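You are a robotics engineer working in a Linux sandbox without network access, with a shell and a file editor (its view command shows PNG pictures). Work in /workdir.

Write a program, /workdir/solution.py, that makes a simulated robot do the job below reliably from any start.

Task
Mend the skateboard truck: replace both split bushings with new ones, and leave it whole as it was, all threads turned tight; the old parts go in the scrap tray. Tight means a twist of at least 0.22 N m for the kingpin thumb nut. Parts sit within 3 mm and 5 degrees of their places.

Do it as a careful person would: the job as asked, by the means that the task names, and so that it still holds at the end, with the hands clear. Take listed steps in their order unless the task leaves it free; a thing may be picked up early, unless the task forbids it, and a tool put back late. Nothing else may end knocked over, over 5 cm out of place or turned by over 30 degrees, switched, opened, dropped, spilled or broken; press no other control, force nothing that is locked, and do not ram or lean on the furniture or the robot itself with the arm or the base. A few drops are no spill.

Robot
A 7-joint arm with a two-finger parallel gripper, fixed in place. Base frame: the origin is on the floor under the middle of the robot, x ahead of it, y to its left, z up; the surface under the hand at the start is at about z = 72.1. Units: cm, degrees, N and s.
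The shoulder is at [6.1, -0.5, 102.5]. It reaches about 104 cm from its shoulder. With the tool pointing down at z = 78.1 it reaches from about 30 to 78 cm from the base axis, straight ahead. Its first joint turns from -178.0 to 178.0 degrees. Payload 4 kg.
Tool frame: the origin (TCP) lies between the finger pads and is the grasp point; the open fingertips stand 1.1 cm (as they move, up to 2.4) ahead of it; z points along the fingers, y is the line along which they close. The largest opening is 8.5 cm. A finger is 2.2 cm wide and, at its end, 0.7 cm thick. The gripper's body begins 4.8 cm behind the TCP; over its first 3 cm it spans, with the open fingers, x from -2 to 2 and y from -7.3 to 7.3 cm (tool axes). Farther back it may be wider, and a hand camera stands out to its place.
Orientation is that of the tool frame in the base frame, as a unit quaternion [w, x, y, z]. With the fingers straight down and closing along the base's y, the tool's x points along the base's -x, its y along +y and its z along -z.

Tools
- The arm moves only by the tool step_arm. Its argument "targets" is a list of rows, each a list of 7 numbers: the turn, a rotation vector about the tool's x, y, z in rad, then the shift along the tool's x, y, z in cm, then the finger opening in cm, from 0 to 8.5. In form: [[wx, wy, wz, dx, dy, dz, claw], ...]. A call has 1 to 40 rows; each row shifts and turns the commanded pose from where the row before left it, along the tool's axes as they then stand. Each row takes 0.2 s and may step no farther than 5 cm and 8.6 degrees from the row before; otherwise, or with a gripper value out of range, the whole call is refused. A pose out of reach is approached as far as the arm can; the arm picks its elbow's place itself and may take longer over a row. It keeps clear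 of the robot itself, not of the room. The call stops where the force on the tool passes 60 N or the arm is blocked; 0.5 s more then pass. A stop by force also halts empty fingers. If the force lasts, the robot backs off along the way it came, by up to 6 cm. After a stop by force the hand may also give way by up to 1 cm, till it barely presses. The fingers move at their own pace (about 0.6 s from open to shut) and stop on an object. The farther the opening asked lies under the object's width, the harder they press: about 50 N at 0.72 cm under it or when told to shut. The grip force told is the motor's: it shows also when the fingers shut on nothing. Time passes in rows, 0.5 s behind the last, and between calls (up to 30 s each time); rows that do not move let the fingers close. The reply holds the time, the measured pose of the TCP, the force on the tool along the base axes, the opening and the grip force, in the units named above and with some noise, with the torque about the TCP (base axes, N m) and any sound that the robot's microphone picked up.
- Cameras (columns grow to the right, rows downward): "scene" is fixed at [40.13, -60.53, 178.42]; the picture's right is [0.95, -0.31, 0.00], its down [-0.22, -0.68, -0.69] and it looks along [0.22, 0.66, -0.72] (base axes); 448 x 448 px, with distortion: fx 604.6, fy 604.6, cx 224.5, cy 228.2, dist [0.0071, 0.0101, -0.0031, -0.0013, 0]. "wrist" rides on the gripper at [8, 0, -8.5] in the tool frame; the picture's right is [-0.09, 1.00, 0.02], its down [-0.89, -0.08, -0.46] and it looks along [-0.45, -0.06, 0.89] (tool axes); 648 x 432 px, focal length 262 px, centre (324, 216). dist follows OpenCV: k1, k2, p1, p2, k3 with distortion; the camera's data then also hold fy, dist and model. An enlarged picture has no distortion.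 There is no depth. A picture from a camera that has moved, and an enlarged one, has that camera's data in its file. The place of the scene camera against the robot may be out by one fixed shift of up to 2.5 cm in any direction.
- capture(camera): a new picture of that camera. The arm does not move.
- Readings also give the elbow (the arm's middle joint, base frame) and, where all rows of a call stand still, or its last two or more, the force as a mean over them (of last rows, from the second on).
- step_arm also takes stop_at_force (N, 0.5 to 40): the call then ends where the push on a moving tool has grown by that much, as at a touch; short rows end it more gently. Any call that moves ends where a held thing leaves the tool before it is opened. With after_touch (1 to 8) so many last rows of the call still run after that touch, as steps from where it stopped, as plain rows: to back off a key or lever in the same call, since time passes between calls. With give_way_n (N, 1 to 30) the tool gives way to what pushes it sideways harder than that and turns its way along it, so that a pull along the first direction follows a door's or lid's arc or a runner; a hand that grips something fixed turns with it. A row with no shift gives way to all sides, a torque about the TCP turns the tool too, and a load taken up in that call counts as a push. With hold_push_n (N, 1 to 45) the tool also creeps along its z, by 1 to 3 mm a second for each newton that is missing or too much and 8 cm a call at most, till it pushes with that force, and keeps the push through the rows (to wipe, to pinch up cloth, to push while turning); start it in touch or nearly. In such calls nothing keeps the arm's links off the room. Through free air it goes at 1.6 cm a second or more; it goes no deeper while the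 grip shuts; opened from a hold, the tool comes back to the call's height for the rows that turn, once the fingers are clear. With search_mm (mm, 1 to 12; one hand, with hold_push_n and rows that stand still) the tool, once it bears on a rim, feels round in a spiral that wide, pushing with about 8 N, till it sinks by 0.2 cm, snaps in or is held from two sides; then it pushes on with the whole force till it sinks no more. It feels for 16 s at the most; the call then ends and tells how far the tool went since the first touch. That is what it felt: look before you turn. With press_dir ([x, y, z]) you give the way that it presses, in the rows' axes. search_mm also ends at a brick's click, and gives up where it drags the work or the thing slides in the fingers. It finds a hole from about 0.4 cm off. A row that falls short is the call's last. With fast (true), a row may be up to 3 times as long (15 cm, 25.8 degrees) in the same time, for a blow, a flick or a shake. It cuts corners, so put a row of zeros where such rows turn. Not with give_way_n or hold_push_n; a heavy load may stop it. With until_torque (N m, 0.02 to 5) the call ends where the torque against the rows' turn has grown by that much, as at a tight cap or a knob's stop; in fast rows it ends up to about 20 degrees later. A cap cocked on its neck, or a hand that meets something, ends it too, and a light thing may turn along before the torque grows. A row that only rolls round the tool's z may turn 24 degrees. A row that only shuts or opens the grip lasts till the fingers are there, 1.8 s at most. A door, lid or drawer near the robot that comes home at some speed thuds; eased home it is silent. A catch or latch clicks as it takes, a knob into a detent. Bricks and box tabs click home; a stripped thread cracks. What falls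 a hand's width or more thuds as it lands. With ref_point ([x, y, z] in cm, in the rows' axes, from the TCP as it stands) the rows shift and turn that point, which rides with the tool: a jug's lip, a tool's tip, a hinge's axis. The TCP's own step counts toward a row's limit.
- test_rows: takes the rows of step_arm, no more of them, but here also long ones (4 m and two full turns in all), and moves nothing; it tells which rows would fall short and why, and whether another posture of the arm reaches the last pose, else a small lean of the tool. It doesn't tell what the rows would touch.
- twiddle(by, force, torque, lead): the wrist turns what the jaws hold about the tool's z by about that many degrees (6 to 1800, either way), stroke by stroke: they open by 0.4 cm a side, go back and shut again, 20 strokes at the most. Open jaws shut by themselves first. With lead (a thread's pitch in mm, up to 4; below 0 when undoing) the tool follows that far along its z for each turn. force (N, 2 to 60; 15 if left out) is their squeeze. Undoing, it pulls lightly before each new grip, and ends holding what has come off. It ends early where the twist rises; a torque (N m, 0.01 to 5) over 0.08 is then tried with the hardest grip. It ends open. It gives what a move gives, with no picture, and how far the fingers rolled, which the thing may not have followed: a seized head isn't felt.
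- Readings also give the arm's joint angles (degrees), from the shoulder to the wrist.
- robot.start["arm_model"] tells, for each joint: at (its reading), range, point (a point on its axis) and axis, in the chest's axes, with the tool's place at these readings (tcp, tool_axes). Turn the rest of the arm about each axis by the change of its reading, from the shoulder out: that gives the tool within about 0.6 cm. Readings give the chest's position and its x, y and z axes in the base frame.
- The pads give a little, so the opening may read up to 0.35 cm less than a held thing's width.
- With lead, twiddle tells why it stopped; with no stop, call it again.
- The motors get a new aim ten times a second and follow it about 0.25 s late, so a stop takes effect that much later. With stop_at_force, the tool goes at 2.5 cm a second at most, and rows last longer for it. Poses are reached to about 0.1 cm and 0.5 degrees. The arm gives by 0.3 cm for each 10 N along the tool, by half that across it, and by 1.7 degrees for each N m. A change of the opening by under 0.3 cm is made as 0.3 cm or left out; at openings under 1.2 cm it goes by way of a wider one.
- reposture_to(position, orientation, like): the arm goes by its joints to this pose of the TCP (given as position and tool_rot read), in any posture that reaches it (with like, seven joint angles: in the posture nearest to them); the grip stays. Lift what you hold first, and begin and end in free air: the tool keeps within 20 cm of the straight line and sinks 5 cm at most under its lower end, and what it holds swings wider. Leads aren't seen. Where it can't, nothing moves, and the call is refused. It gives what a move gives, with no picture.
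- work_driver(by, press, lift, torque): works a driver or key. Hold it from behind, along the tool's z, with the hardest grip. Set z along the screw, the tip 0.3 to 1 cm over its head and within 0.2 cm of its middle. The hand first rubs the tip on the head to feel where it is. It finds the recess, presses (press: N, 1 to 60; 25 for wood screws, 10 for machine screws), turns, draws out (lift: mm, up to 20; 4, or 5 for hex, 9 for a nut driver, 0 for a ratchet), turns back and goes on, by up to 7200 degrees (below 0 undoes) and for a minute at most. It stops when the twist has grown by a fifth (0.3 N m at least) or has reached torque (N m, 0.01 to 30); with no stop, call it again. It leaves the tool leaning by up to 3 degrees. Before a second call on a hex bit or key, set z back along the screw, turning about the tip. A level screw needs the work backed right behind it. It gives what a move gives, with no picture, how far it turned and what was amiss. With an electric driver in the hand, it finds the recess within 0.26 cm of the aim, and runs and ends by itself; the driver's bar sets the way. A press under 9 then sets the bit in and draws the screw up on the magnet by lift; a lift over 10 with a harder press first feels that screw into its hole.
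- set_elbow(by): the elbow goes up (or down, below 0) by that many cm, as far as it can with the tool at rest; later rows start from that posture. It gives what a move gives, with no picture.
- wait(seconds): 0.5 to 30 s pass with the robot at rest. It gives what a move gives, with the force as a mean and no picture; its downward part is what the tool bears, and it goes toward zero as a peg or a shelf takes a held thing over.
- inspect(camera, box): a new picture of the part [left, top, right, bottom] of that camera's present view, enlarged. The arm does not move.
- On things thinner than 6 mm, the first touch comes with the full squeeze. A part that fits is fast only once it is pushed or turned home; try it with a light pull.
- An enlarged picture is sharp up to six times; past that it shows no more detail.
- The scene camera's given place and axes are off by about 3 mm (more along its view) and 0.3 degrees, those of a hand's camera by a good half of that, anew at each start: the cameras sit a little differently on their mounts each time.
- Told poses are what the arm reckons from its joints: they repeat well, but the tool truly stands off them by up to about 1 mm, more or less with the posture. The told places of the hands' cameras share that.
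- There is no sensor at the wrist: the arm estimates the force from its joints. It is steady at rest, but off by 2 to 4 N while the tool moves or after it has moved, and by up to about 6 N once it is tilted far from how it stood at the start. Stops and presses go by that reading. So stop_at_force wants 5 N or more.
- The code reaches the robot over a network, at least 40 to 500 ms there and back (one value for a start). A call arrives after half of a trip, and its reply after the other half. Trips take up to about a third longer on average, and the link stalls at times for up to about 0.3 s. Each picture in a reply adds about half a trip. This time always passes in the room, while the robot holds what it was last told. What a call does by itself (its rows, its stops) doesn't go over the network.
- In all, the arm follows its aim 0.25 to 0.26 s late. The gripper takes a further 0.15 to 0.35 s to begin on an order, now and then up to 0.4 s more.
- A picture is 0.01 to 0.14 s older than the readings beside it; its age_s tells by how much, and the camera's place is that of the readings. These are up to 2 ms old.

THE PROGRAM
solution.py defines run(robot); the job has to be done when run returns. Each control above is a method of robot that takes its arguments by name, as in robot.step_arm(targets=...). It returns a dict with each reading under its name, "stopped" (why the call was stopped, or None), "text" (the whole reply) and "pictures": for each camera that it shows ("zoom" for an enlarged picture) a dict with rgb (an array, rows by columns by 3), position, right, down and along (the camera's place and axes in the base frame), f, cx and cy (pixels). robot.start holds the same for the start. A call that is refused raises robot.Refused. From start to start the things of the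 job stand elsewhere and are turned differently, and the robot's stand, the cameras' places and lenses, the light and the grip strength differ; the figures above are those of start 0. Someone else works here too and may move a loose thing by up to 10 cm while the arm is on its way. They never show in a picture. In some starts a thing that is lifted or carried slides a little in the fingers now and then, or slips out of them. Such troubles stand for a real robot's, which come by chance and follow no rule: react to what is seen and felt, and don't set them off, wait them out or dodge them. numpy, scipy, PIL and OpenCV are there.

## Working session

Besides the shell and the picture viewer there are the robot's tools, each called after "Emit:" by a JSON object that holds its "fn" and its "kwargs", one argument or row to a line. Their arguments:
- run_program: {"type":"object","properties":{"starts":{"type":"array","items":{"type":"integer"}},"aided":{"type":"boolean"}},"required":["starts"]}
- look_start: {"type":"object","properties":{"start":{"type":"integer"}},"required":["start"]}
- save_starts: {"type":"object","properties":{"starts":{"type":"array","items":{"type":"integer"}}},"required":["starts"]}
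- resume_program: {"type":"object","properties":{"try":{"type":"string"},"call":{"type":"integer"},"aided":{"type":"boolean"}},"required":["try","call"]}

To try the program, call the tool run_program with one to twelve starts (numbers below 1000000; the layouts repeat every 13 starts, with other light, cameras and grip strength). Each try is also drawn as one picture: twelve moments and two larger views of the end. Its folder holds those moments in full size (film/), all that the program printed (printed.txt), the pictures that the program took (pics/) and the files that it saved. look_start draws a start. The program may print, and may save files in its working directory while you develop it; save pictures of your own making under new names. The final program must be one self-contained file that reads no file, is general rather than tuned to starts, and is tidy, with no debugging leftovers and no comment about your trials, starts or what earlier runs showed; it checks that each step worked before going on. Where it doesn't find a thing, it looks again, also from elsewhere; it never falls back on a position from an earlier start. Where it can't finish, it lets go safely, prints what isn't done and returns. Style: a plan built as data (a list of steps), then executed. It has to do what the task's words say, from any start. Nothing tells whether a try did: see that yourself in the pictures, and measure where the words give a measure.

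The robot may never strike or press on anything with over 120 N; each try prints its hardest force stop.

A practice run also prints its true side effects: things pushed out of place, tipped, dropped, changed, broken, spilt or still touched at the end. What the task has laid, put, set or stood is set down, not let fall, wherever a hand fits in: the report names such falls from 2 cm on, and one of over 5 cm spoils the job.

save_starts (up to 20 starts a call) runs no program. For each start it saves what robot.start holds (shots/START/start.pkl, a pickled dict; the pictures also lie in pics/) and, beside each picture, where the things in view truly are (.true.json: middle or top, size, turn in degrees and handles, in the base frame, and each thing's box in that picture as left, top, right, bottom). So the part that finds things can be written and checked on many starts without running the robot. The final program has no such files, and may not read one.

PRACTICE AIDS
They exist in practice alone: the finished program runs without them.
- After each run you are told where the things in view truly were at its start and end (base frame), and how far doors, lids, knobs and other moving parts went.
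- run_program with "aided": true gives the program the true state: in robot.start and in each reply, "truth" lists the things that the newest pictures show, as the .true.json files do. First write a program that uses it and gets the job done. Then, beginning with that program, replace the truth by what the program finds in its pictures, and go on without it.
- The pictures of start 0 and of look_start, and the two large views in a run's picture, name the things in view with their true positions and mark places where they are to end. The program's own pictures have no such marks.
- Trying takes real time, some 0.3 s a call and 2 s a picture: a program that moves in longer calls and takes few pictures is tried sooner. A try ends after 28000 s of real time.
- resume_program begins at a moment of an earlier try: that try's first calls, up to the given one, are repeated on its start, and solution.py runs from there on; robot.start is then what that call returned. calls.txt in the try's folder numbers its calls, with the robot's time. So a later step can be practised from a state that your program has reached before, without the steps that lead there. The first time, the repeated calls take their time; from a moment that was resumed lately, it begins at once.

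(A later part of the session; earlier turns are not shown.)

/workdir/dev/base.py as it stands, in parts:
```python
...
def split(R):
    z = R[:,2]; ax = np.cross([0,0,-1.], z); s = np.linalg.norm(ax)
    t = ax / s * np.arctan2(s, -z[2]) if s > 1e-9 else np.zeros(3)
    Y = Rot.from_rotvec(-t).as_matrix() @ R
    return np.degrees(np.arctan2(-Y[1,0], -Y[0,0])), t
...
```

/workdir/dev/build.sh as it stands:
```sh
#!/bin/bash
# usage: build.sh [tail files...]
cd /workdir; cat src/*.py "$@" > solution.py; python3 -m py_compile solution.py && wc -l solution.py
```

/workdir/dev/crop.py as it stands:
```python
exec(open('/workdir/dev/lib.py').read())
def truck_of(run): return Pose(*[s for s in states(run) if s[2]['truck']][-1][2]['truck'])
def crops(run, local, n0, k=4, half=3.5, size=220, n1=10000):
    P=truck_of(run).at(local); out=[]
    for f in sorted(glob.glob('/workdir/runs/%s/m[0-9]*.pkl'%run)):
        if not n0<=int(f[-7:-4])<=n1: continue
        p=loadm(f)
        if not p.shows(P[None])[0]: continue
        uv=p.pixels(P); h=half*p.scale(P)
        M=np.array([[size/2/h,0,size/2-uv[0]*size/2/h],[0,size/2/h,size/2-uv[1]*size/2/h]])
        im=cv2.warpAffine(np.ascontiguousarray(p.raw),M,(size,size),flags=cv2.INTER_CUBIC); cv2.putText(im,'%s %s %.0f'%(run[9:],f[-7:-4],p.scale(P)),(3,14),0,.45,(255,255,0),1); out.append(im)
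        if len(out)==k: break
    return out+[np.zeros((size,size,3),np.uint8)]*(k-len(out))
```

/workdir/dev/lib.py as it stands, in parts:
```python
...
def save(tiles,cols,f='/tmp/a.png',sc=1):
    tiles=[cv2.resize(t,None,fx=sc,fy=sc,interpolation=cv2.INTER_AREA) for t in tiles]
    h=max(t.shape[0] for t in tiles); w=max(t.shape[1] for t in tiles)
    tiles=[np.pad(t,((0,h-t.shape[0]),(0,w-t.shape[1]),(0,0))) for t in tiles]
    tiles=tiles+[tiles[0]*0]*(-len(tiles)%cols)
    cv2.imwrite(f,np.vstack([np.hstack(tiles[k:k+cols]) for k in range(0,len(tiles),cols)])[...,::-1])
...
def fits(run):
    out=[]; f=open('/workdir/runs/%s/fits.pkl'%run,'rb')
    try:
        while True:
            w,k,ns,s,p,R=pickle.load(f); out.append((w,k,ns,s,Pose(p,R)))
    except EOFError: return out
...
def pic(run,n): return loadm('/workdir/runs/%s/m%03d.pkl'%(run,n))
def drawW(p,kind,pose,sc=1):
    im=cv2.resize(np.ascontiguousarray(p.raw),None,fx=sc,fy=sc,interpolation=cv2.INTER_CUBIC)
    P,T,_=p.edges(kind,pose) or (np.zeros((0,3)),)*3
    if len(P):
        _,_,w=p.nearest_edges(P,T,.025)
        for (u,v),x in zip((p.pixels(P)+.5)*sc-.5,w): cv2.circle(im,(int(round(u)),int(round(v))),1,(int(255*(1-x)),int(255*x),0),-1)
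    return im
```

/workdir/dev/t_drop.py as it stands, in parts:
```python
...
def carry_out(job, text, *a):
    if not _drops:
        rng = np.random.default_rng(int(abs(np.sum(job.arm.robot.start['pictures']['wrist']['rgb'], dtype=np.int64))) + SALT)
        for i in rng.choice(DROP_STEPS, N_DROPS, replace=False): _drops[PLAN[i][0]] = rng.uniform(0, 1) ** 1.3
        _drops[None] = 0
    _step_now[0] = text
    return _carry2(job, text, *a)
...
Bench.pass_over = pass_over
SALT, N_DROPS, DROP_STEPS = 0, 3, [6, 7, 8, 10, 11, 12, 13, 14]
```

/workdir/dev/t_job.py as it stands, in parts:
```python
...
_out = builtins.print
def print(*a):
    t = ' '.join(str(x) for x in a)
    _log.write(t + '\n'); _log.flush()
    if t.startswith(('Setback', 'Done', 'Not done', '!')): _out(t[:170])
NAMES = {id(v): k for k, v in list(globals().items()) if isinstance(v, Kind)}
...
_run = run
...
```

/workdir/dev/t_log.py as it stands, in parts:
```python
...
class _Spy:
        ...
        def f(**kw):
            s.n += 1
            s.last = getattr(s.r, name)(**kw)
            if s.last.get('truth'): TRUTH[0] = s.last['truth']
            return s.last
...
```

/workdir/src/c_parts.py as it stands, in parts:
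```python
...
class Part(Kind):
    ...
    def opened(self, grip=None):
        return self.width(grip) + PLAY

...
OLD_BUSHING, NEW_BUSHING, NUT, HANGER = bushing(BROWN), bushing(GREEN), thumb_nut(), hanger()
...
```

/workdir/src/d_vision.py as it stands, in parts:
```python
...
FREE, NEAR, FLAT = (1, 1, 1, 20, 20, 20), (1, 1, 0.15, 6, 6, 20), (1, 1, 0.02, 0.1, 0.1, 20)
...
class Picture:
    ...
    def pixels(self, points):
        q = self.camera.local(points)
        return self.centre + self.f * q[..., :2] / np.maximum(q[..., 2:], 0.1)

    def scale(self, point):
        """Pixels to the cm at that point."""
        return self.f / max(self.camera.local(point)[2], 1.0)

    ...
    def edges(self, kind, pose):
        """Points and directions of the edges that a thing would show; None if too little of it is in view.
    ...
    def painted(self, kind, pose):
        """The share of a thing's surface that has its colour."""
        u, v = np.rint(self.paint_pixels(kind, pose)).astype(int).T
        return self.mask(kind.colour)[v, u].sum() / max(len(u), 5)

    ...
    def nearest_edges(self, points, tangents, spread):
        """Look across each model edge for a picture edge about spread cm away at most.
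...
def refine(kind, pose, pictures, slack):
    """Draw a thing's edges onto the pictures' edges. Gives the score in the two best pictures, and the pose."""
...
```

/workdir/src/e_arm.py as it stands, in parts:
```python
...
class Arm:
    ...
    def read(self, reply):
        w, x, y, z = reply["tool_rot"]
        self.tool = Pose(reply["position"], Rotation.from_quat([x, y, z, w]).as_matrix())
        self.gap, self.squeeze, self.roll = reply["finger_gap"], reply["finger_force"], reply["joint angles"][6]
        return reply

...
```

Emit:
{"fn": "run_program", "kwargs": {
  "starts": [4,8,15,16,18,19,20,22,23],
  "aided": true
}}

```text
start 4: the program crashed; ended at 372 s after 110 calls; force stops 0; side effects: split lower is still touched; picture: runs/024_start4/film.png
truly, at the start (base frame, cm): barrel bushing middle [69.2, -6.9, 73.1], turned 162.0 degrees; wheeled truck hanger middle [61.0, -30.7, 82.6], turned -134.0 degrees; barrel bushing middle [68.0, -11.7, 73.1], turned -3.0 degrees; kingpin thumb nut middle [59.5, -32.3, 84.9], turned 117.0 degrees; split bushing middle [59.5, -32.3, 83.0], turned -134.0 degrees; scrap tray inside top [80.9, -20.9, 72.4], turned -114.0 degrees
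truly, at the end (base frame, cm): barrel bushing middle [69.2, -6.9, 73.1], turned 162.0 degrees; wheeled truck hanger middle [44.5, -21.8, 74.4], turned -44.0 degrees; barrel bushing middle [68.0, -11.7, 73.1], turned -3.0 degrees; kingpin thumb nut middle [29.2, -34.8, 73.0], turned 121.0 degrees; split bushing middle [59.5, -32.3, 86.4], turned -134.0 degrees; split bushing middle [82.0, -20.7, 73.1], turned -16.0 degrees; scrap tray inside top [81.0, -21.0, 72.4], turned -114.0 degrees; scrap tray middle [81.0, -21.0, 73.5], turned -114.0 degrees; spares tray middle [70.5, -10.0, 72.6], turned -98.0 degrees; truck leaflet middle [93.3, -39.2, 85.3], turned -138.0 degrees
Traceback (most recent call last):
  File "solution.py", line 1337, in run
    _run(_Spy(robot))
    ~~~~^^^^^^^^^^^^^
  File "solution.py", line 1262, in run
    if not carry_out(job, *step):
           ~~~~~~~~~^^^^^^^^^^^^
  File "solution.py", line 1365, in carry_out
    return _carry2(job, text, *a)
  File "solution.py", line 1332, in carry_out
    ok = _carry(job, text, *a)
  File "solution.py", line 1238, in carry_out
    action(job, thing)
    ~~~~~~^^^^^^^^^^^^
  File "solution.py", line 1080, in scrap
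    self.travel(release + 5 * UP)
    ~~~~~~~~~~~^^^^^^^^^^^^^^^^^^
  File "solution.py", line 731, in travel
    self.pass_over(target, opening)
    ~~~~~~~~~~~~~~^^^^^^^^^^^^^^^^^
  File "solution.py", line 1378, in pass_over
    return _pass(self, target, opening)
  File "solution.py", line 728, in pass_over
    arm.move(*path, stride=stride)
    ~~~~~~~~^^^^^^^^^^^^^^^^^^^^^^
  File "solution.py", line 621, in move
    return self.step([np.r_[rotvec(s.R), s.p] for s in steps] + [np.zeros(6)], **options)
           ~~~~~~~~~^^^^^^^^^^^^^^^^^^^^^^^^^^^^^^^^^^^^^^^^^^^^^^^^^^^^^^^^^^^^^^^^^^^^^
  File "solution.py", line 1372, in step
    T = [[*map(float, r), float(arm.opening)] for r in rows[:k]] + [[*map(float, r), float(self.held.kind.opened)] for r in rows[k:k + 3]]
                                                                                     ~~~~~^^^^^^^^^^^^^^^^^^^^^^^
TypeError: float() argument must be a string or a real number, not 'method'

start 8: the program crashed; ended at 305 s after 64 calls; force stops 0; side effects: truck nut is still touched; picture: runs/024_start8/film.png
truly, at the start (base frame, cm): barrel bushing middle [61.9, 40.0, 73.9], turned -86.0 degrees; wheeled truck hanger middle [65.7, 7.9, 83.4], turned -92.0 degrees; barrel bushing middle [58.8, 34.4, 73.9], turned -119.0 degrees; kingpin thumb nut middle [65.6, 5.7, 85.4], turned 38.0 degrees; split bushing middle [65.6, 5.7, 83.7], turned -92.0 degrees; scrap tray inside top [72.7, 30.9, 73.2], turned -93.0 degrees
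truly, at the end (base frame, cm): barrel bushing middle [61.9, 40.0, 73.9], turned -86.0 degrees; wheeled truck hanger middle [65.7, 7.9, 83.4], turned -92.0 degrees; barrel bushing middle [58.8, 34.4, 73.9], turned -119.0 degrees; kingpin thumb nut middle [65.6, 5.7, 87.4], turned -38.0 degrees; split bushing middle [65.6, 5.7, 83.7], turned -92.0 degrees; scrap tray inside top [72.7, 30.9, 73.2], turned -93.0 degrees; truck leaflet middle [91.9, 4.5, 86.1], turned -92.0 degrees; scrap tray middle [72.7, 30.9, 74.3], turned -93.0 degrees; spares tray middle [58.8, 39.1, 73.4], turned -115.0 degrees
Traceback (most recent call last):
  File "solution.py", line 1337, in run
    _run(_Spy(robot))
    ~~~~^^^^^^^^^^^^^
  File "solution.py", line 1262, in run
    if not carry_out(job, *step):
           ~~~~~~~~~^^^^^^^^^^^^
  File "solution.py", line 1365, in carry_out
    return _carry2(job, text, *a)
  File "solution.py", line 1332, in carry_out
    ok = _carry(job, text, *a)
  File "solution.py", line 1238, in carry_out
    action(job, thing)
    ~~~~~~^^^^^^^^^^^^
  File "solution.py", line 1065, in lay_aside
    self.travel(self.best_release(spots, headings, 2.5) + 2 * UP)
    ~~~~~~~~~~~^^^^^^^^^^^^^^^^^^^^^^^^^^^^^^^^^^^^^^^^^^^^^^^^^^
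  File "solution.py", line 731, in travel
    self.pass_over(target, opening)
    ~~~~~~~~~~~~~~^^^^^^^^^^^^^^^^^
  File "solution.py", line 1378, in pass_over
    return _pass(self, target, opening)
  File "solution.py", line 728, in pass_over
    arm.move(*path, stride=stride)
    ~~~~~~~~^^^^^^^^^^^^^^^^^^^^^^
  File "solution.py", line 621, in move
    return self.step([np.r_[rotvec(s.R), s.p] for s in steps] + [np.zeros(6)], **options)
           ~~~~~~~~~^^^^^^^^^^^^^^^^^^^^^^^^^^^^^^^^^^^^^^^^^^^^^^^^^^^^^^^^^^^^^^^^^^^^^
  File "solution.py", line 1372, in step
    T = [[*map(float, r), float(arm.opening)] for r in rows[:k]] + [[*map(float, r), float(self.held.kind.opened)] for r in rows[k:k + 3]]
                                                                                     ~~~~~^^^^^^^^^^^^^^^^^^^^^^^
TypeError: float() argument must be a string or a real number, not 'method'

start 15: the program crashed; ended at 380 s after 97 calls; force stops 0; side effects: split upper is still touched; picture: runs/024_start15/film.png
truly, at the start (base frame, cm): barrel bushing middle [54.7, 20.1, 72.6], turned -16.0 degrees; wheeled truck hanger middle [71.5, -0.4, 82.1], turned -92.0 degrees; barrel bushing middle [60.3, 12.1, 72.6], turned 99.0 degrees; kingpin thumb nut middle [71.4, -2.6, 84.1], turned -92.0 degrees; split bushing middle [71.4, -2.6, 80.4], turned -92.0 degrees; split bushing middle [71.4, -2.6, 82.4], turned -92.0 degrees; scrap tray inside top [77.9, 25.5, 71.9], turned -101.0 degrees
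truly, at the end (base frame, cm): barrel bushing middle [54.7, 20.1, 72.6], turned -16.0 degrees; wheeled truck hanger middle [71.5, -0.4, 82.1], turned -92.0 degrees; barrel bushing middle [60.3, 12.1, 72.6], turned 99.0 degrees; split bushing middle [71.4, -2.6, 80.4], turned -92.0 degrees; split bushing middle [71.5, -2.6, 85.8], turned -92.0 degrees; scrap tray inside top [77.9, 25.5, 71.9], turned -101.0 degrees; truck leaflet middle [96.9, 3.9, 84.7], turned -92.0 degrees; spares tray middle [58.4, 17.0, 72.1], turned -46.0 degrees; scrap tray middle [77.9, 25.5, 73.0], turned -101.0 degrees
Traceback (most recent call last):
  File "solution.py", line 1337, in run
    _run(_Spy(robot))
    ~~~~^^^^^^^^^^^^^
  File "solution.py", line 1262, in run
    if not carry_out(job, *step):
           ~~~~~~~~~^^^^^^^^^^^^
  File "solution.py", line 1365, in carry_out
    return _carry2(job, text, *a)
  File "solution.py", line 1332, in carry_out
    ok = _carry(job, text, *a)
  File "solution.py", line 1238, in carry_out
    action(job, thing)
    ~~~~~~^^^^^^^^^^^^
  File "solution.py", line 1080, in scrap
    self.travel(release + 5 * UP)
    ~~~~~~~~~~~^^^^^^^^^^^^^^^^^^
  File "solution.py", line 731, in travel
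    self.pass_over(target, opening)
    ~~~~~~~~~~~~~~^^^^^^^^^^^^^^^^^
  File "solution.py", line 1378, in pass_over
    return _pass(self, target, opening)
  File "solution.py", line 728, in pass_over
    arm.move(*path, stride=stride)
    ~~~~~~~~^^^^^^^^^^^^^^^^^^^^^^
  File "solution.py", line 621, in move
    return self.step([np.r_[rotvec(s.R), s.p] for s in steps] + [np.zeros(6)], **options)
           ~~~~~~~~~^^^^^^^^^^^^^^^^^^^^^^^^^^^^^^^^^^^^^^^^^^^^^^^^^^^^^^^^^^^^^^^^^^^^^
  File "solution.py", line 1372, in step
    T = [[*map(float, r), float(arm.opening)] for r in rows[:k]] + [[*map(float, r), float(self.held.kind.opened)] for r in rows[k:k + 3]]
                                                                                     ~~~~~^^^^^^^^^^^^^^^^^^^^^^^
TypeError: float() argument must be a string or a real number, not 'method'

start 16: the program crashed; ended at 336 s after 78 calls; force stops 0; side effects: split upper is still touched; picture: runs/024_start16/film.png
truly, at the start (base frame, cm): barrel bushing middle [59.5, 25.8, 73.2], turned -173.0 degrees; wheeled truck hanger middle [69.3, 1.1, 82.7], turned -92.0 degrees; barrel bushing middle [55.0, 21.2, 73.2], turned -12.0 degrees; kingpin thumb nut middle [69.2, -1.1, 84.9], turned 168.0 degrees; split bushing middle [69.2, -1.1, 81.1], turned -92.0 degrees; split bushing middle [69.2, -1.1, 83.1], turned -92.0 degrees; scrap tray inside top [82.8, 25.9, 72.5], turned -89.0 degrees
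truly, at the end (base frame, cm): barrel bushing middle [59.5, 25.8, 73.2], turned -173.0 degrees; wheeled truck hanger middle [69.3, 1.1, 82.7], turned -92.0 degrees; barrel bushing middle [55.0, 21.2, 73.2], turned -12.0 degrees; kingpin thumb nut middle [48.6, -23.5, 73.1], turned -15.0 degrees; split bushing middle [69.2, -1.1, 81.1], turned -92.0 degrees; split bushing middle [69.2, -1.1, 86.4], turned -92.0 degrees; scrap tray inside top [82.8, 25.9, 72.5], turned -89.0 degrees; truck leaflet middle [91.8, -6.5, 85.4], turned -93.0 degrees; spares tray middle [59.0, 24.0, 72.7], turned -137.0 degrees; scrap tray middle [82.8, 25.9, 73.6], turned -89.0 degrees
Traceback (most recent call last):
  File "solution.py", line 1337, in run
    _run(_Spy(robot))
    ~~~~^^^^^^^^^^^^^
  File "solution.py", line 1262, in run
    if not carry_out(job, *step):
           ~~~~~~~~~^^^^^^^^^^^^
  File "solution.py", line 1365, in carry_out
    return _carry2(job, text, *a)
  File "solution.py", line 1332, in carry_out
    ok = _carry(job, text, *a)
  File "solution.py", line 1238, in carry_out
    action(job, thing)
    ~~~~~~^^^^^^^^^^^^
  File "solution.py", line 1080, in scrap
    self.travel(release + 5 * UP)
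    ~~~~~~~~~~~^^^^^^^^^^^^^^^^^^
  File "solution.py", line 731, in travel
    self.pass_over(target, opening)
    ~~~~~~~~~~~~~~^^^^^^^^^^^^^^^^^
  File "solution.py", line 1378, in pass_over
    return _pass(self, target, opening)
  File "solution.py", line 728, in pass_over
    arm.move(*path, stride=stride)
    ~~~~~~~~^^^^^^^^^^^^^^^^^^^^^^
  File "solution.py", line 621, in move
    return self.step([np.r_[rotvec(s.R), s.p] for s in steps] + [np.zeros(6)], **options)
           ~~~~~~~~~^^^^^^^^^^^^^^^^^^^^^^^^^^^^^^^^^^^^^^^^^^^^^^^^^^^^^^^^^^^^^^^^^^^^^
  File "solution.py", line 1372, in step
    T = [[*map(float, r), float(arm.opening)] for r in rows[:k]] + [[*map(float, r), float(self.held.kind.opened)] for r in rows[k:k + 3]]
                                                                                     ~~~~~^^^^^^^^^^^^^^^^^^^^^^^
TypeError: float() argument must be a string or a real number, not 'method'

start 18: the program crashed; ended at 412 s after 101 calls; force stops 0; side effects: truck hanger is still touched; picture: runs/024_start18/film.png
truly, at the start (base frame, cm): barrel bushing middle [55.1, 20.7, 73.2], turned -35.0 degrees; wheeled truck hanger middle [66.6, -2.3, 82.7], turned -97.0 degrees; barrel bushing middle [53.4, 12.0, 73.2], turned -82.0 degrees; kingpin thumb nut middle [66.4, -4.4, 84.7], turned -97.0 degrees; split bushing middle [66.4, -4.4, 81.0], turned -97.0 degrees; split bushing middle [66.4, -4.4, 83.0], turned -97.0 degrees; scrap tray inside top [75.4, 21.2, 72.5], turned -90.0 degrees
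truly, at the end (base frame, cm): barrel bushing middle [55.1, 20.7, 73.2], turned -35.0 degrees; wheeled truck hanger middle [66.7, -2.2, 86.6], turned -96.0 degrees; barrel bushing middle [53.4, 12.0, 73.2], turned -82.0 degrees; split bushing middle [66.4, -4.4, 81.0], turned -97.0 degrees; split bushing middle [75.3, 21.2, 73.2], turned 47.0 degrees; scrap tray inside top [75.4, 21.2, 72.5], turned -90.0 degrees; spares tray middle [54.7, 17.3, 72.7], turned -116.0 degrees; scrap tray middle [75.4, 21.2, 73.6], turned -90.0 degrees; truck leaflet middle [93.6, -8.7, 85.3], turned -105.0 degrees
Traceback (most recent call last):
  File "solution.py", line 1337, in run
    _run(_Spy(robot))
    ~~~~^^^^^^^^^^^^^
  File "solution.py", line 1262, in run
    if not carry_out(job, *step):
           ~~~~~~~~~^^^^^^^^^^^^
  File "solution.py", line 1365, in carry_out
    return _carry2(job, text, *a)
  File "solution.py", line 1332, in carry_out
    ok = _carry(job, text, *a)
  File "solution.py", line 1238, in carry_out
    action(job, thing)
    ~~~~~~^^^^^^^^^^^^
  File "solution.py", line 1065, in lay_aside
    self.travel(self.best_release(spots, headings, 2.5) + 2 * UP)
    ~~~~~~~~~~~^^^^^^^^^^^^^^^^^^^^^^^^^^^^^^^^^^^^^^^^^^^^^^^^^^
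  File "solution.py", line 731, in travel
    self.pass_over(target, opening)
    ~~~~~~~~~~~~~~^^^^^^^^^^^^^^^^^
  File "solution.py", line 1378, in pass_over
    return _pass(self, target, opening)
  File "solution.py", line 728, in pass_over
    arm.move(*path, stride=stride)
    ~~~~~~~~^^^^^^^^^^^^^^^^^^^^^^
  File "solution.py", line 621, in move
    return self.step([np.r_[rotvec(s.R), s.p] for s in steps] + [np.zeros(6)], **options)
           ~~~~~~~~~^^^^^^^^^^^^^^^^^^^^^^^^^^^^^^^^^^^^^^^^^^^^^^^^^^^^^^^^^^^^^^^^^^^^^
  File "solution.py", line 1372, in step
    T = [[*map(float, r), float(arm.opening)] for r in rows[:k]] + [[*map(float, r), float(self.held.kind.opened)] for r in rows[k:k + 3]]
                                                                                     ~~~~~^^^^^^^^^^^^^^^^^^^^^^^
TypeError: float() argument must be a string or a real number, not 'method'

start 19: the program crashed; ended at 387 s after 94 calls; force stops 0; side effects: truck hanger is still touched; picture: runs/024_start19/film.png
truly, at the start (base frame, cm): barrel bushing middle [30.9, 56.8, 72.2], turned -59.0 degrees; wheeled truck hanger middle [50.2, 50.7, 81.7], turned -46.0 degrees; barrel bushing middle [35.4, 54.2, 72.2], turned 65.0 degrees; kingpin thumb nut middle [51.7, 49.1, 83.7], turned -46.0 degrees; split bushing middle [51.7, 49.1, 82.0], turned -46.0 degrees; scrap tray inside top [39.7, 74.1, 71.5], turned -40.0 degrees; spares tray middle [33.6, 57.7, 71.7], turned -44.0 degrees
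truly, at the end (base frame, cm): barrel bushing middle [30.9, 56.8, 72.2], turned -59.0 degrees; wheeled truck hanger middle [50.1, 50.7, 85.6], turned -46.0 degrees; barrel bushing middle [35.4, 54.2, 72.2], turned 65.0 degrees; kingpin thumb nut middle [53.2, 18.6, 72.0], turned 134.0 degrees; split bushing middle [51.7, 49.1, 80.0], turned -46.0 degrees; split bushing middle [40.6, 76.3, 72.2], turned 67.0 degrees; scrap tray inside top [39.7, 74.2, 71.5], turned -40.0 degrees; spares tray middle [33.6, 57.7, 71.7], turned -44.0 degrees; scrap tray middle [39.7, 74.2, 72.6], turned -40.0 degrees; truck leaflet middle [63.1, 78.8, 84.4], turned -52.0 degrees
Traceback (most recent call last):
  File "solution.py", line 1337, in run
    _run(_Spy(robot))
    ~~~~^^^^^^^^^^^^^
  File "solution.py", line 1262, in run
    if not carry_out(job, *step):
           ~~~~~~~~~^^^^^^^^^^^^
  File "solution.py", line 1365, in carry_out
    return _carry2(job, text, *a)
  File "solution.py", line 1332, in carry_out
    ok = _carry(job, text, *a)
  File "solution.py", line 1238, in carry_out
    action(job, thing)
    ~~~~~~^^^^^^^^^^^^
  File "solution.py", line 1065, in lay_aside
    self.travel(self.best_release(spots, headings, 2.5) + 2 * UP)
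    ~~~~~~~~~~~^^^^^^^^^^^^^^^^^^^^^^^^^^^^^^^^^^^^^^^^^^^^^^^^^^
  File "solution.py", line 731, in travel
    self.pass_over(target, opening)
    ~~~~~~~~~~~~~~^^^^^^^^^^^^^^^^^
  File "solution.py", line 1378, in pass_over
    return _pass(self, target, opening)
  File "solution.py", line 728, in pass_over
    arm.move(*path, stride=stride)
    ~~~~~~~~^^^^^^^^^^^^^^^^^^^^^^
  File "solution.py", line 621, in move
    return self.step([np.r_[rotvec(s.R), s.p] for s in steps] + [np.zeros(6)], **options)
           ~~~~~~~~~^^^^^^^^^^^^^^^^^^^^^^^^^^^^^^^^^^^^^^^^^^^^^^^^^^^^^^^^^^^^^^^^^^^^^
  File "solution.py", line 1372, in step
    T = [[*map(float, r), float(arm.opening)] for r in rows[:k]] + [[*map(float, r), float(self.held.kind.opened)] for r in rows[k:k + 3]]
                                                                                     ~~~~~^^^^^^^^^^^^^^^^^^^^^^^
TypeError: float() argument must be a string or a real number, not 'method'

start 20: the program crashed; ended at 301 s after 79 calls; force stops 0; side effects: split upper is still touched; picture: runs/024_start20/film.png
truly, at the start (base frame, cm): barrel bushing middle [51.6, 25.1, 72.6], turned -38.0 degrees; wheeled truck hanger middle [64.0, -5.3, 82.1], turned -89.0 degrees; barrel bushing middle [53.1, 18.1, 72.6], turned 126.0 degrees; kingpin thumb nut middle [64.1, -7.5, 84.3], turned 51.0 degrees; split bushing middle [64.1, -7.5, 82.5], turned -89.0 degrees; scrap tray inside top [71.2, 16.5, 71.9], turned -94.0 degrees
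truly, at the end (base frame, cm): barrel bushing middle [51.6, 25.1, 72.6], turned -38.0 degrees; wheeled truck hanger middle [64.0, -5.3, 82.1], turned -89.0 degrees; barrel bushing middle [53.1, 18.1, 72.6], turned 126.0 degrees; kingpin thumb nut middle [44.9, -30.6, 72.5], turned -133.0 degrees; split bushing middle [64.1, -7.5, 80.5], turned -89.0 degrees; split bushing middle [64.1, -7.5, 85.8], turned -89.0 degrees; scrap tray inside top [71.2, 16.5, 71.9], turned -94.0 degrees; truck leaflet middle [89.6, -9.0, 84.8], turned -93.0 degrees; scrap tray middle [71.2, 16.5, 73.0], turned -94.0 degrees; spares tray middle [53.6, 23.1, 72.1], turned -72.0 degrees
Traceback (most recent call last):
  File "solution.py", line 1337, in run
    _run(_Spy(robot))
    ~~~~^^^^^^^^^^^^^
  File "solution.py", line 1262, in run
    if not carry_out(job, *step):
           ~~~~~~~~~^^^^^^^^^^^^
  File "solution.py", line 1365, in carry_out
    return _carry2(job, text, *a)
  File "solution.py", line 1332, in carry_out
    ok = _carry(job, text, *a)
  File "solution.py", line 1238, in carry_out
    action(job, thing)
    ~~~~~~^^^^^^^^^^^^
  File "solution.py", line 1080, in scrap
    self.travel(release + 5 * UP)
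    ~~~~~~~~~~~^^^^^^^^^^^^^^^^^^
  File "solution.py", line 731, in travel
    self.pass_over(target, opening)
    ~~~~~~~~~~~~~~^^^^^^^^^^^^^^^^^
  File "solution.py", line 1378, in pass_over
    return _pass(self, target, opening)
  File "solution.py", line 728, in pass_over
    arm.move(*path, stride=stride)
    ~~~~~~~~^^^^^^^^^^^^^^^^^^^^^^
  File "solution.py", line 621, in move
    return self.step([np.r_[rotvec(s.R), s.p] for s in steps] + [np.zeros(6)], **options)
           ~~~~~~~~~^^^^^^^^^^^^^^^^^^^^^^^^^^^^^^^^^^^^^^^^^^^^^^^^^^^^^^^^^^^^^^^^^^^^^
  File "solution.py", line 1372, in step
    T = [[*map(float, r), float(arm.opening)] for r in rows[:k]] + [[*map(float, r), float(self.held.kind.opened)] for r in rows[k:k + 3]]
                                                                                     ~~~~~^^^^^^^^^^^^^^^^^^^^^^^
TypeError: float() argument must be a string or a real number, not 'method'

start 22: the program crashed; ended at 390 s after 92 calls; force stops 0; side effects: truck hanger is still touched; picture: runs/024_start22/film.png
truly, at the start (base frame, cm): barrel bushing middle [57.1, 43.9, 72.3], turned 72.0 degrees; wheeled truck hanger middle [71.8, 21.3, 81.8], turned -85.0 degrees; barrel bushing middle [59.1, 37.2, 72.3], turned 126.0 degrees; kingpin thumb nut middle [72.0, 19.2, 83.9], turned -85.0 degrees; split bushing middle [72.0, 19.2, 80.2], turned -85.0 degrees; split bushing middle [72.0, 19.2, 82.2], turned -85.0 degrees; scrap tray inside top [76.8, 51.0, 71.6], turned -99.0 degrees
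truly, at the end (base frame, cm): barrel bushing middle [57.1, 43.9, 72.3], turned 72.0 degrees; wheeled truck hanger middle [71.9, 21.3, 85.8], turned -85.0 degrees; barrel bushing middle [59.1, 37.2, 72.3], turned 126.0 degrees; kingpin thumb nut middle [54.3, -5.7, 72.2], turned 96.0 degrees; split bushing middle [72.0, 19.2, 80.2], turned -85.0 degrees; split bushing middle [79.0, 52.6, 72.3], turned 39.0 degrees; scrap tray inside top [76.9, 51.1, 71.6], turned -99.0 degrees; spares tray middle [59.2, 40.9, 71.8], turned -46.0 degrees; scrap tray middle [76.9, 51.1, 72.7], turned -99.0 degrees; truck leaflet middle [99.2, 32.0, 84.5], turned -89.0 degrees
Traceback (most recent call last):
  File "solution.py", line 1337, in run
    _run(_Spy(robot))
    ~~~~^^^^^^^^^^^^^
  File "solution.py", line 1262, in run
    if not carry_out(job, *step):
           ~~~~~~~~~^^^^^^^^^^^^
  File "solution.py", line 1365, in carry_out
    return _carry2(job, text, *a)
  File "solution.py", line 1332, in carry_out
    ok = _carry(job, text, *a)
  File "solution.py", line 1238, in carry_out
    action(job, thing)
    ~~~~~~^^^^^^^^^^^^
  File "solution.py", line 1065, in lay_aside
    self.travel(self.best_release(spots, headings, 2.5) + 2 * UP)
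    ~~~~~~~~~~~^^^^^^^^^^^^^^^^^^^^^^^^^^^^^^^^^^^^^^^^^^^^^^^^^^
  File "solution.py", line 731, in travel
    self.pass_over(target, opening)
    ~~~~~~~~~~~~~~^^^^^^^^^^^^^^^^^
  File "solution.py", line 1378, in pass_over
    return _pass(self, target, opening)
  File "solution.py", line 728, in pass_over
    arm.move(*path, stride=stride)
    ~~~~~~~~^^^^^^^^^^^^^^^^^^^^^^
  File "solution.py", line 621, in move
    return self.step([np.r_[rotvec(s.R), s.p] for s in steps] + [np.zeros(6)], **options)
           ~~~~~~~~~^^^^^^^^^^^^^^^^^^^^^^^^^^^^^^^^^^^^^^^^^^^^^^^^^^^^^^^^^^^^^^^^^^^^^
  File "solution.py", line 1372, in step
    T = [[*map(float, r), float(arm.opening)] for r in rows[:k]] + [[*map(float, r), float(self.held.kind.opened)] for r in rows[k:k + 3]]
                                                                                     ~~~~~^^^^^^^^^^^^^^^^^^^^^^^
TypeError: float() argument must be a string or a real number, not 'method'

start 23: the program crashed; ended at 280 s after 61 calls; force stops 0; side effects: truck nut is still touched; picture: runs/024_start23/film.png
truly, at the start (base frame, cm): barrel bushing middle [58.1, 33.8, 74.0], turned -15.0 degrees; wheeled truck hanger middle [71.9, 10.9, 83.5], turned -84.0 degrees; barrel bushing middle [54.4, 26.2, 74.0], turned -9.0 degrees; kingpin thumb nut middle [72.2, 8.7, 85.7], turned 100.0 degrees; split bushing middle [72.2, 8.7, 83.8], turned -84.0 degrees; scrap tray inside top [77.1, 34.0, 73.3], turned -68.0 degrees
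truly, at the end (base frame, cm): barrel bushing middle [58.1, 33.8, 74.0], turned -15.0 degrees; wheeled truck hanger middle [71.9, 10.9, 83.5], turned -84.0 degrees; barrel bushing middle [54.4, 26.2, 74.0], turned -9.0 degrees; kingpin thumb nut middle [72.2, 8.7, 87.4], turned 0.0 degrees; split bushing middle [72.2, 8.7, 83.8], turned -84.0 degrees; scrap tray inside top [77.1, 34.0, 73.3], turned -68.0 degrees; truck leaflet middle [96.7, 6.0, 86.1], turned -85.0 degrees; spares tray middle [57.6, 28.9, 73.5], turned -115.0 degrees; scrap tray middle [77.1, 34.0, 74.4], turned -68.0 degrees
Traceback (most recent call last):
  File "solution.py", line 1337, in run
    _run(_Spy(robot))
    ~~~~^^^^^^^^^^^^^
  File "solution.py", line 1262, in run
    if not carry_out(job, *step):
           ~~~~~~~~~^^^^^^^^^^^^
  File "solution.py", line 1365, in carry_out
    return _carry2(job, text, *a)
  File "solution.py", line 1332, in carry_out
    ok = _carry(job, text, *a)
  File "solution.py", line 1238, in carry_out
    action(job, thing)
    ~~~~~~^^^^^^^^^^^^
  File "solution.py", line 1065, in lay_aside
    self.travel(self.best_release(spots, headings, 2.5) + 2 * UP)
    ~~~~~~~~~~~^^^^^^^^^^^^^^^^^^^^^^^^^^^^^^^^^^^^^^^^^^^^^^^^^^
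  File "solution.py", line 731, in travel
    self.pass_over(target, opening)
    ~~~~~~~~~~~~~~^^^^^^^^^^^^^^^^^
  File "solution.py", line 1378, in pass_over
    return _pass(self, target, opening)
  File "solution.py", line 728, in pass_over
    arm.move(*path, stride=stride)
    ~~~~~~~~^^^^^^^^^^^^^^^^^^^^^^
  File "solution.py", line 621, in move
    return self.step([np.r_[rotvec(s.R), s.p] for s in steps] + [np.zeros(6)], **options)
           ~~~~~~~~~^^^^^^^^^^^^^^^^^^^^^^^^^^^^^^^^^^^^^^^^^^^^^^^^^^^^^^^^^^^^^^^^^^^^^
  File "solution.py", line 1372, in step
    T = [[*map(float, r), float(arm.opening)] for r in rows[:k]] + [[*map(float, r), float(self.held.kind.opened)] for r in rows[k:k + 3]]
                                                                                     ~~~~~^^^^^^^^^^^^^^^^^^^^^^^
TypeError: float() argument must be a string or a real number, not 'method'
```

```bash
cd /workdir && python3 - <<'E'
s=open('/workdir/dev/t_drop.py').read()
s=s.replace("float(self.held.kind.opened)","float(self.held.kind.opened() + 0.4)").replace("int(abs(np.sum(job.arm.robot.start['pictures']['wrist']['rgb'], dtype=np.int64)))","int(abs(np.sum(job.arm.robot.start['pictures']['scene']['position'])) * 100)")
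s=s.replace("0, 3, [6","0, 6, [6")
open('/workdir/dev/t_drop.py','w').write(s)
s=open('/workdir/dev/t_job.py').read()
s=s.replace("    _run(_Spy(robot))\n","    try: _run(_Spy(robot))\n    except Exception as e: print(traceback.format_exc()); print('! CRASH', repr(e))\n")
s=s.replace("    if t.startswith(('Setback', 'Done', 'Not done', '!')): _out(t[:170])","    if t.startswith(('Done', 'Not done', '! CRASH')): _out(t[:80].split(';')[0])")
open('/workdir/dev/t_job.py','w').write(s)
E
dev/build.sh dev/t_log.py dev/t_job.py dev/t_drop.py; grep -h -E "^  L|look_closer" runs/024_start{8,15,23}/log.txt | sed -E 's/array//g; s/  +/ /g; s/yaw.*//' | cut -c1-150
```

```text
1381 solution.py
 L TRUCK 4 [0.71, 0.55, 0.49, 0.25, 0.23] [([65.69, 5.63, 80.49])] 34.0s
 M look_closer TRUCK [6, 8, 4] 0.65 [65.67 5.64 80.53] 
 L SCRAP_TRAY 22 [0.58, 0.36, 0.31, 0.23, 0.22] [([ 6.4, 25.5, -8.2])] 1.0s
 M look_closer SCRAP_TRAY [24, 26] 0.75 [72.69 30.93 72.79] 
 L SPARES_TRAY 28 [0.68, 0.66, 0.65, 0.57, 0.37] [([-7.7, 32.9, -8.2])] 1.3s
 M look_closer SPARES_TRAY [30, 32] 0.74 [58.75 39.12 72.79] 
 L NEW_BUSHING 34 [0.57, 0.36, 0.29, 0.24] [([-7.6, 28.6, -7.3])] 2.0s
 M look_closer NEW_BUSHING [36, 38, 34] 0.64 [58.76 34.4 73.89] 
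 L NEW_BUSHING 40 [] [] 0.6s
 L NEW_BUSHING 41 [] [] 1.8s
 L NEW_BUSHING 42 [] [] 1.1s
 L NEW_BUSHING 43 [0.63, 0.4, 0.38, 0.28] [([-4.6, 34.4, -7.3])] 0.6s
 M look_closer NEW_BUSHING [45, 47, 43] 0.67 [61.93 39.96 74.04] 
 L TRUCK 4 [0.69, 0.64, 0.49, 0.38, 0.21] [([71.24, -2.53, 79.34])] 20.9s
 M look_closer TRUCK [6, 8, 4] 0.65 [71.28 -2.58 79.35] 
 L SCRAP_TRAY 22 [0.59, 0.52, 0.28, 0.27, 0.24] [([ 5.3, 28.4, -8.2])] 2.7s
 M look_closer SCRAP_TRAY [24, 26] 0.73 [77.89 25.58 71.55] 
 L SPARES_TRAY 28 [0.6, 0.58, 0.56, 0.33, 0.31] [([-13.7, 19.1, -8.2])] 0.7s
 M look_closer SPARES_TRAY [30, 32] 0.77 [58.45 17.05 71.55] 
 L NEW_BUSHING 34 [] [] 0.6s
 L NEW_BUSHING 35 [] [] 0.5s
 L NEW_BUSHING 36 [] [] 0.9s
 L NEW_BUSHING 37 [] [] 1.1s
 L NEW_BUSHING 38 [] [] 0.6s
 L NEW_BUSHING 39 [] [] 2.2s
 L NEW_BUSHING 40 [0.55, 0.34, 0.33, 0.3] [([-17.8, 21.9, -7.3])] 0.6s
 M look_closer NEW_BUSHING [42, 44, 40] 0.78 [54.68 20.16 72.69] 
 L NEW_BUSHING 46 [] [] 0.7s
 L NEW_BUSHING 47 [] [] 0.4s
 L NEW_BUSHING 48 [] [] 1.9s
 L NEW_BUSHING 49 [] [] 0.5s
 L NEW_BUSHING 50 [] [] 0.9s
 L NEW_BUSHING 51 [] [] 1.4s
 L NEW_BUSHING 52 [] [] 0.5s
 L NEW_BUSHING 53 [] [] 0.4s
 L NEW_BUSHING 54 [] [] 0.4s
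 L NEW_BUSHING 56 [0.5, 0.33, 0.27, 0.24] [([-11.8, 14.2, -7.4])] 1.2s
 M look_closer NEW_BUSHING [60, 58, 56] 0.75 [60.35 12.16 72.76] 
 L TRUCK 4 [0.6, 0.22, 0.21, 0.2, 0.18] [([72.22, 8.8 , 80.96])] 32.6s
 M look_closer TRUCK [8, 6, 4] 0.55 [72.24 8.82 81.04] 
 L SCRAP_TRAY 22 [0.56, 0.55, 0.47, 0.46] [([ 7.6, 24.7, -8.2])] 0.8s
 M look_closer SCRAP_TRAY [24, 26] 0.60 [77.06 34.11 72.91] 
 L SPARES_TRAY 28 [0.7, 0.68, 0.56, 0.35, 0.3] [([-12.4, 21.7, -8.2])] 1.6s
 M look_closer SPARES_TRAY [30, 32] 0.74 [57.55 28.93 72.91] 
 L NEW_BUSHING 34 [0.52, 0.51, 0.34, 0.32, 0.27] [([-15.8, 19.3, -7.3]), ([-11.4, 26.5, -7.5])] 1.1s
 M look_closer NEW_BUSHING [38, 36, 34] 0.61 [54.41 26.3 74.11] 
 L NEW_BUSHING 40 [0.54, 0.37, 0.33] [([-11.3, 26.5, -7.3])] 0.6s
 M look_closer NEW_BUSHING [42, 44, 40] 0.72 [58.02 33.81 74.04] 
```

```bash
cd /workdir && python3 - <<'E'
exec(open('/workdir/dev/crop.py').read())
T=[]
for run,m in (('024_start8',36),('024_start23',38),('024_start15',60)):
    F=[f for f in fits(run) if f[2][0]==m][0]
    for n in F[2]:
        p=pic(run,n); P,Tn,_=p.edges(NEW_BUSHING,F[4]); w=p.nearest_edges(P,Tn,.025)[2]
        print(run,n,round(w.mean(),2),p.painted(NEW_BUSHING,F[4]),round(refine(NEW_BUSHING,F[4],[p],FREE)[0],2))
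        sc=70/p.scale(F[4].p); im=drawW(p,NEW_BUSHING,F[4],sc); u,v=(p.pixels(F[4].p)*sc).astype(int); T.append(np.pad(im,((150,150),(150,150),(0,0)))[v:v+300,u:u+300])
save(T,3)
E
```

```text
024_start8 36 0.83 1.0 0.89
024_start8 38 0.36 1.0 0.85
024_start8 34 0.45 1.0 0.56
024_start23 38 0.41 1.0 0.86
024_start23 36 0.77 1.0 0.83
024_start23 34 0.44 1.0 0.52
024_start15 60 0.77 1.0 0.79
024_start15 58 0.73 1.0 0.76
024_start15 56 0.48 1.0 0.49
```

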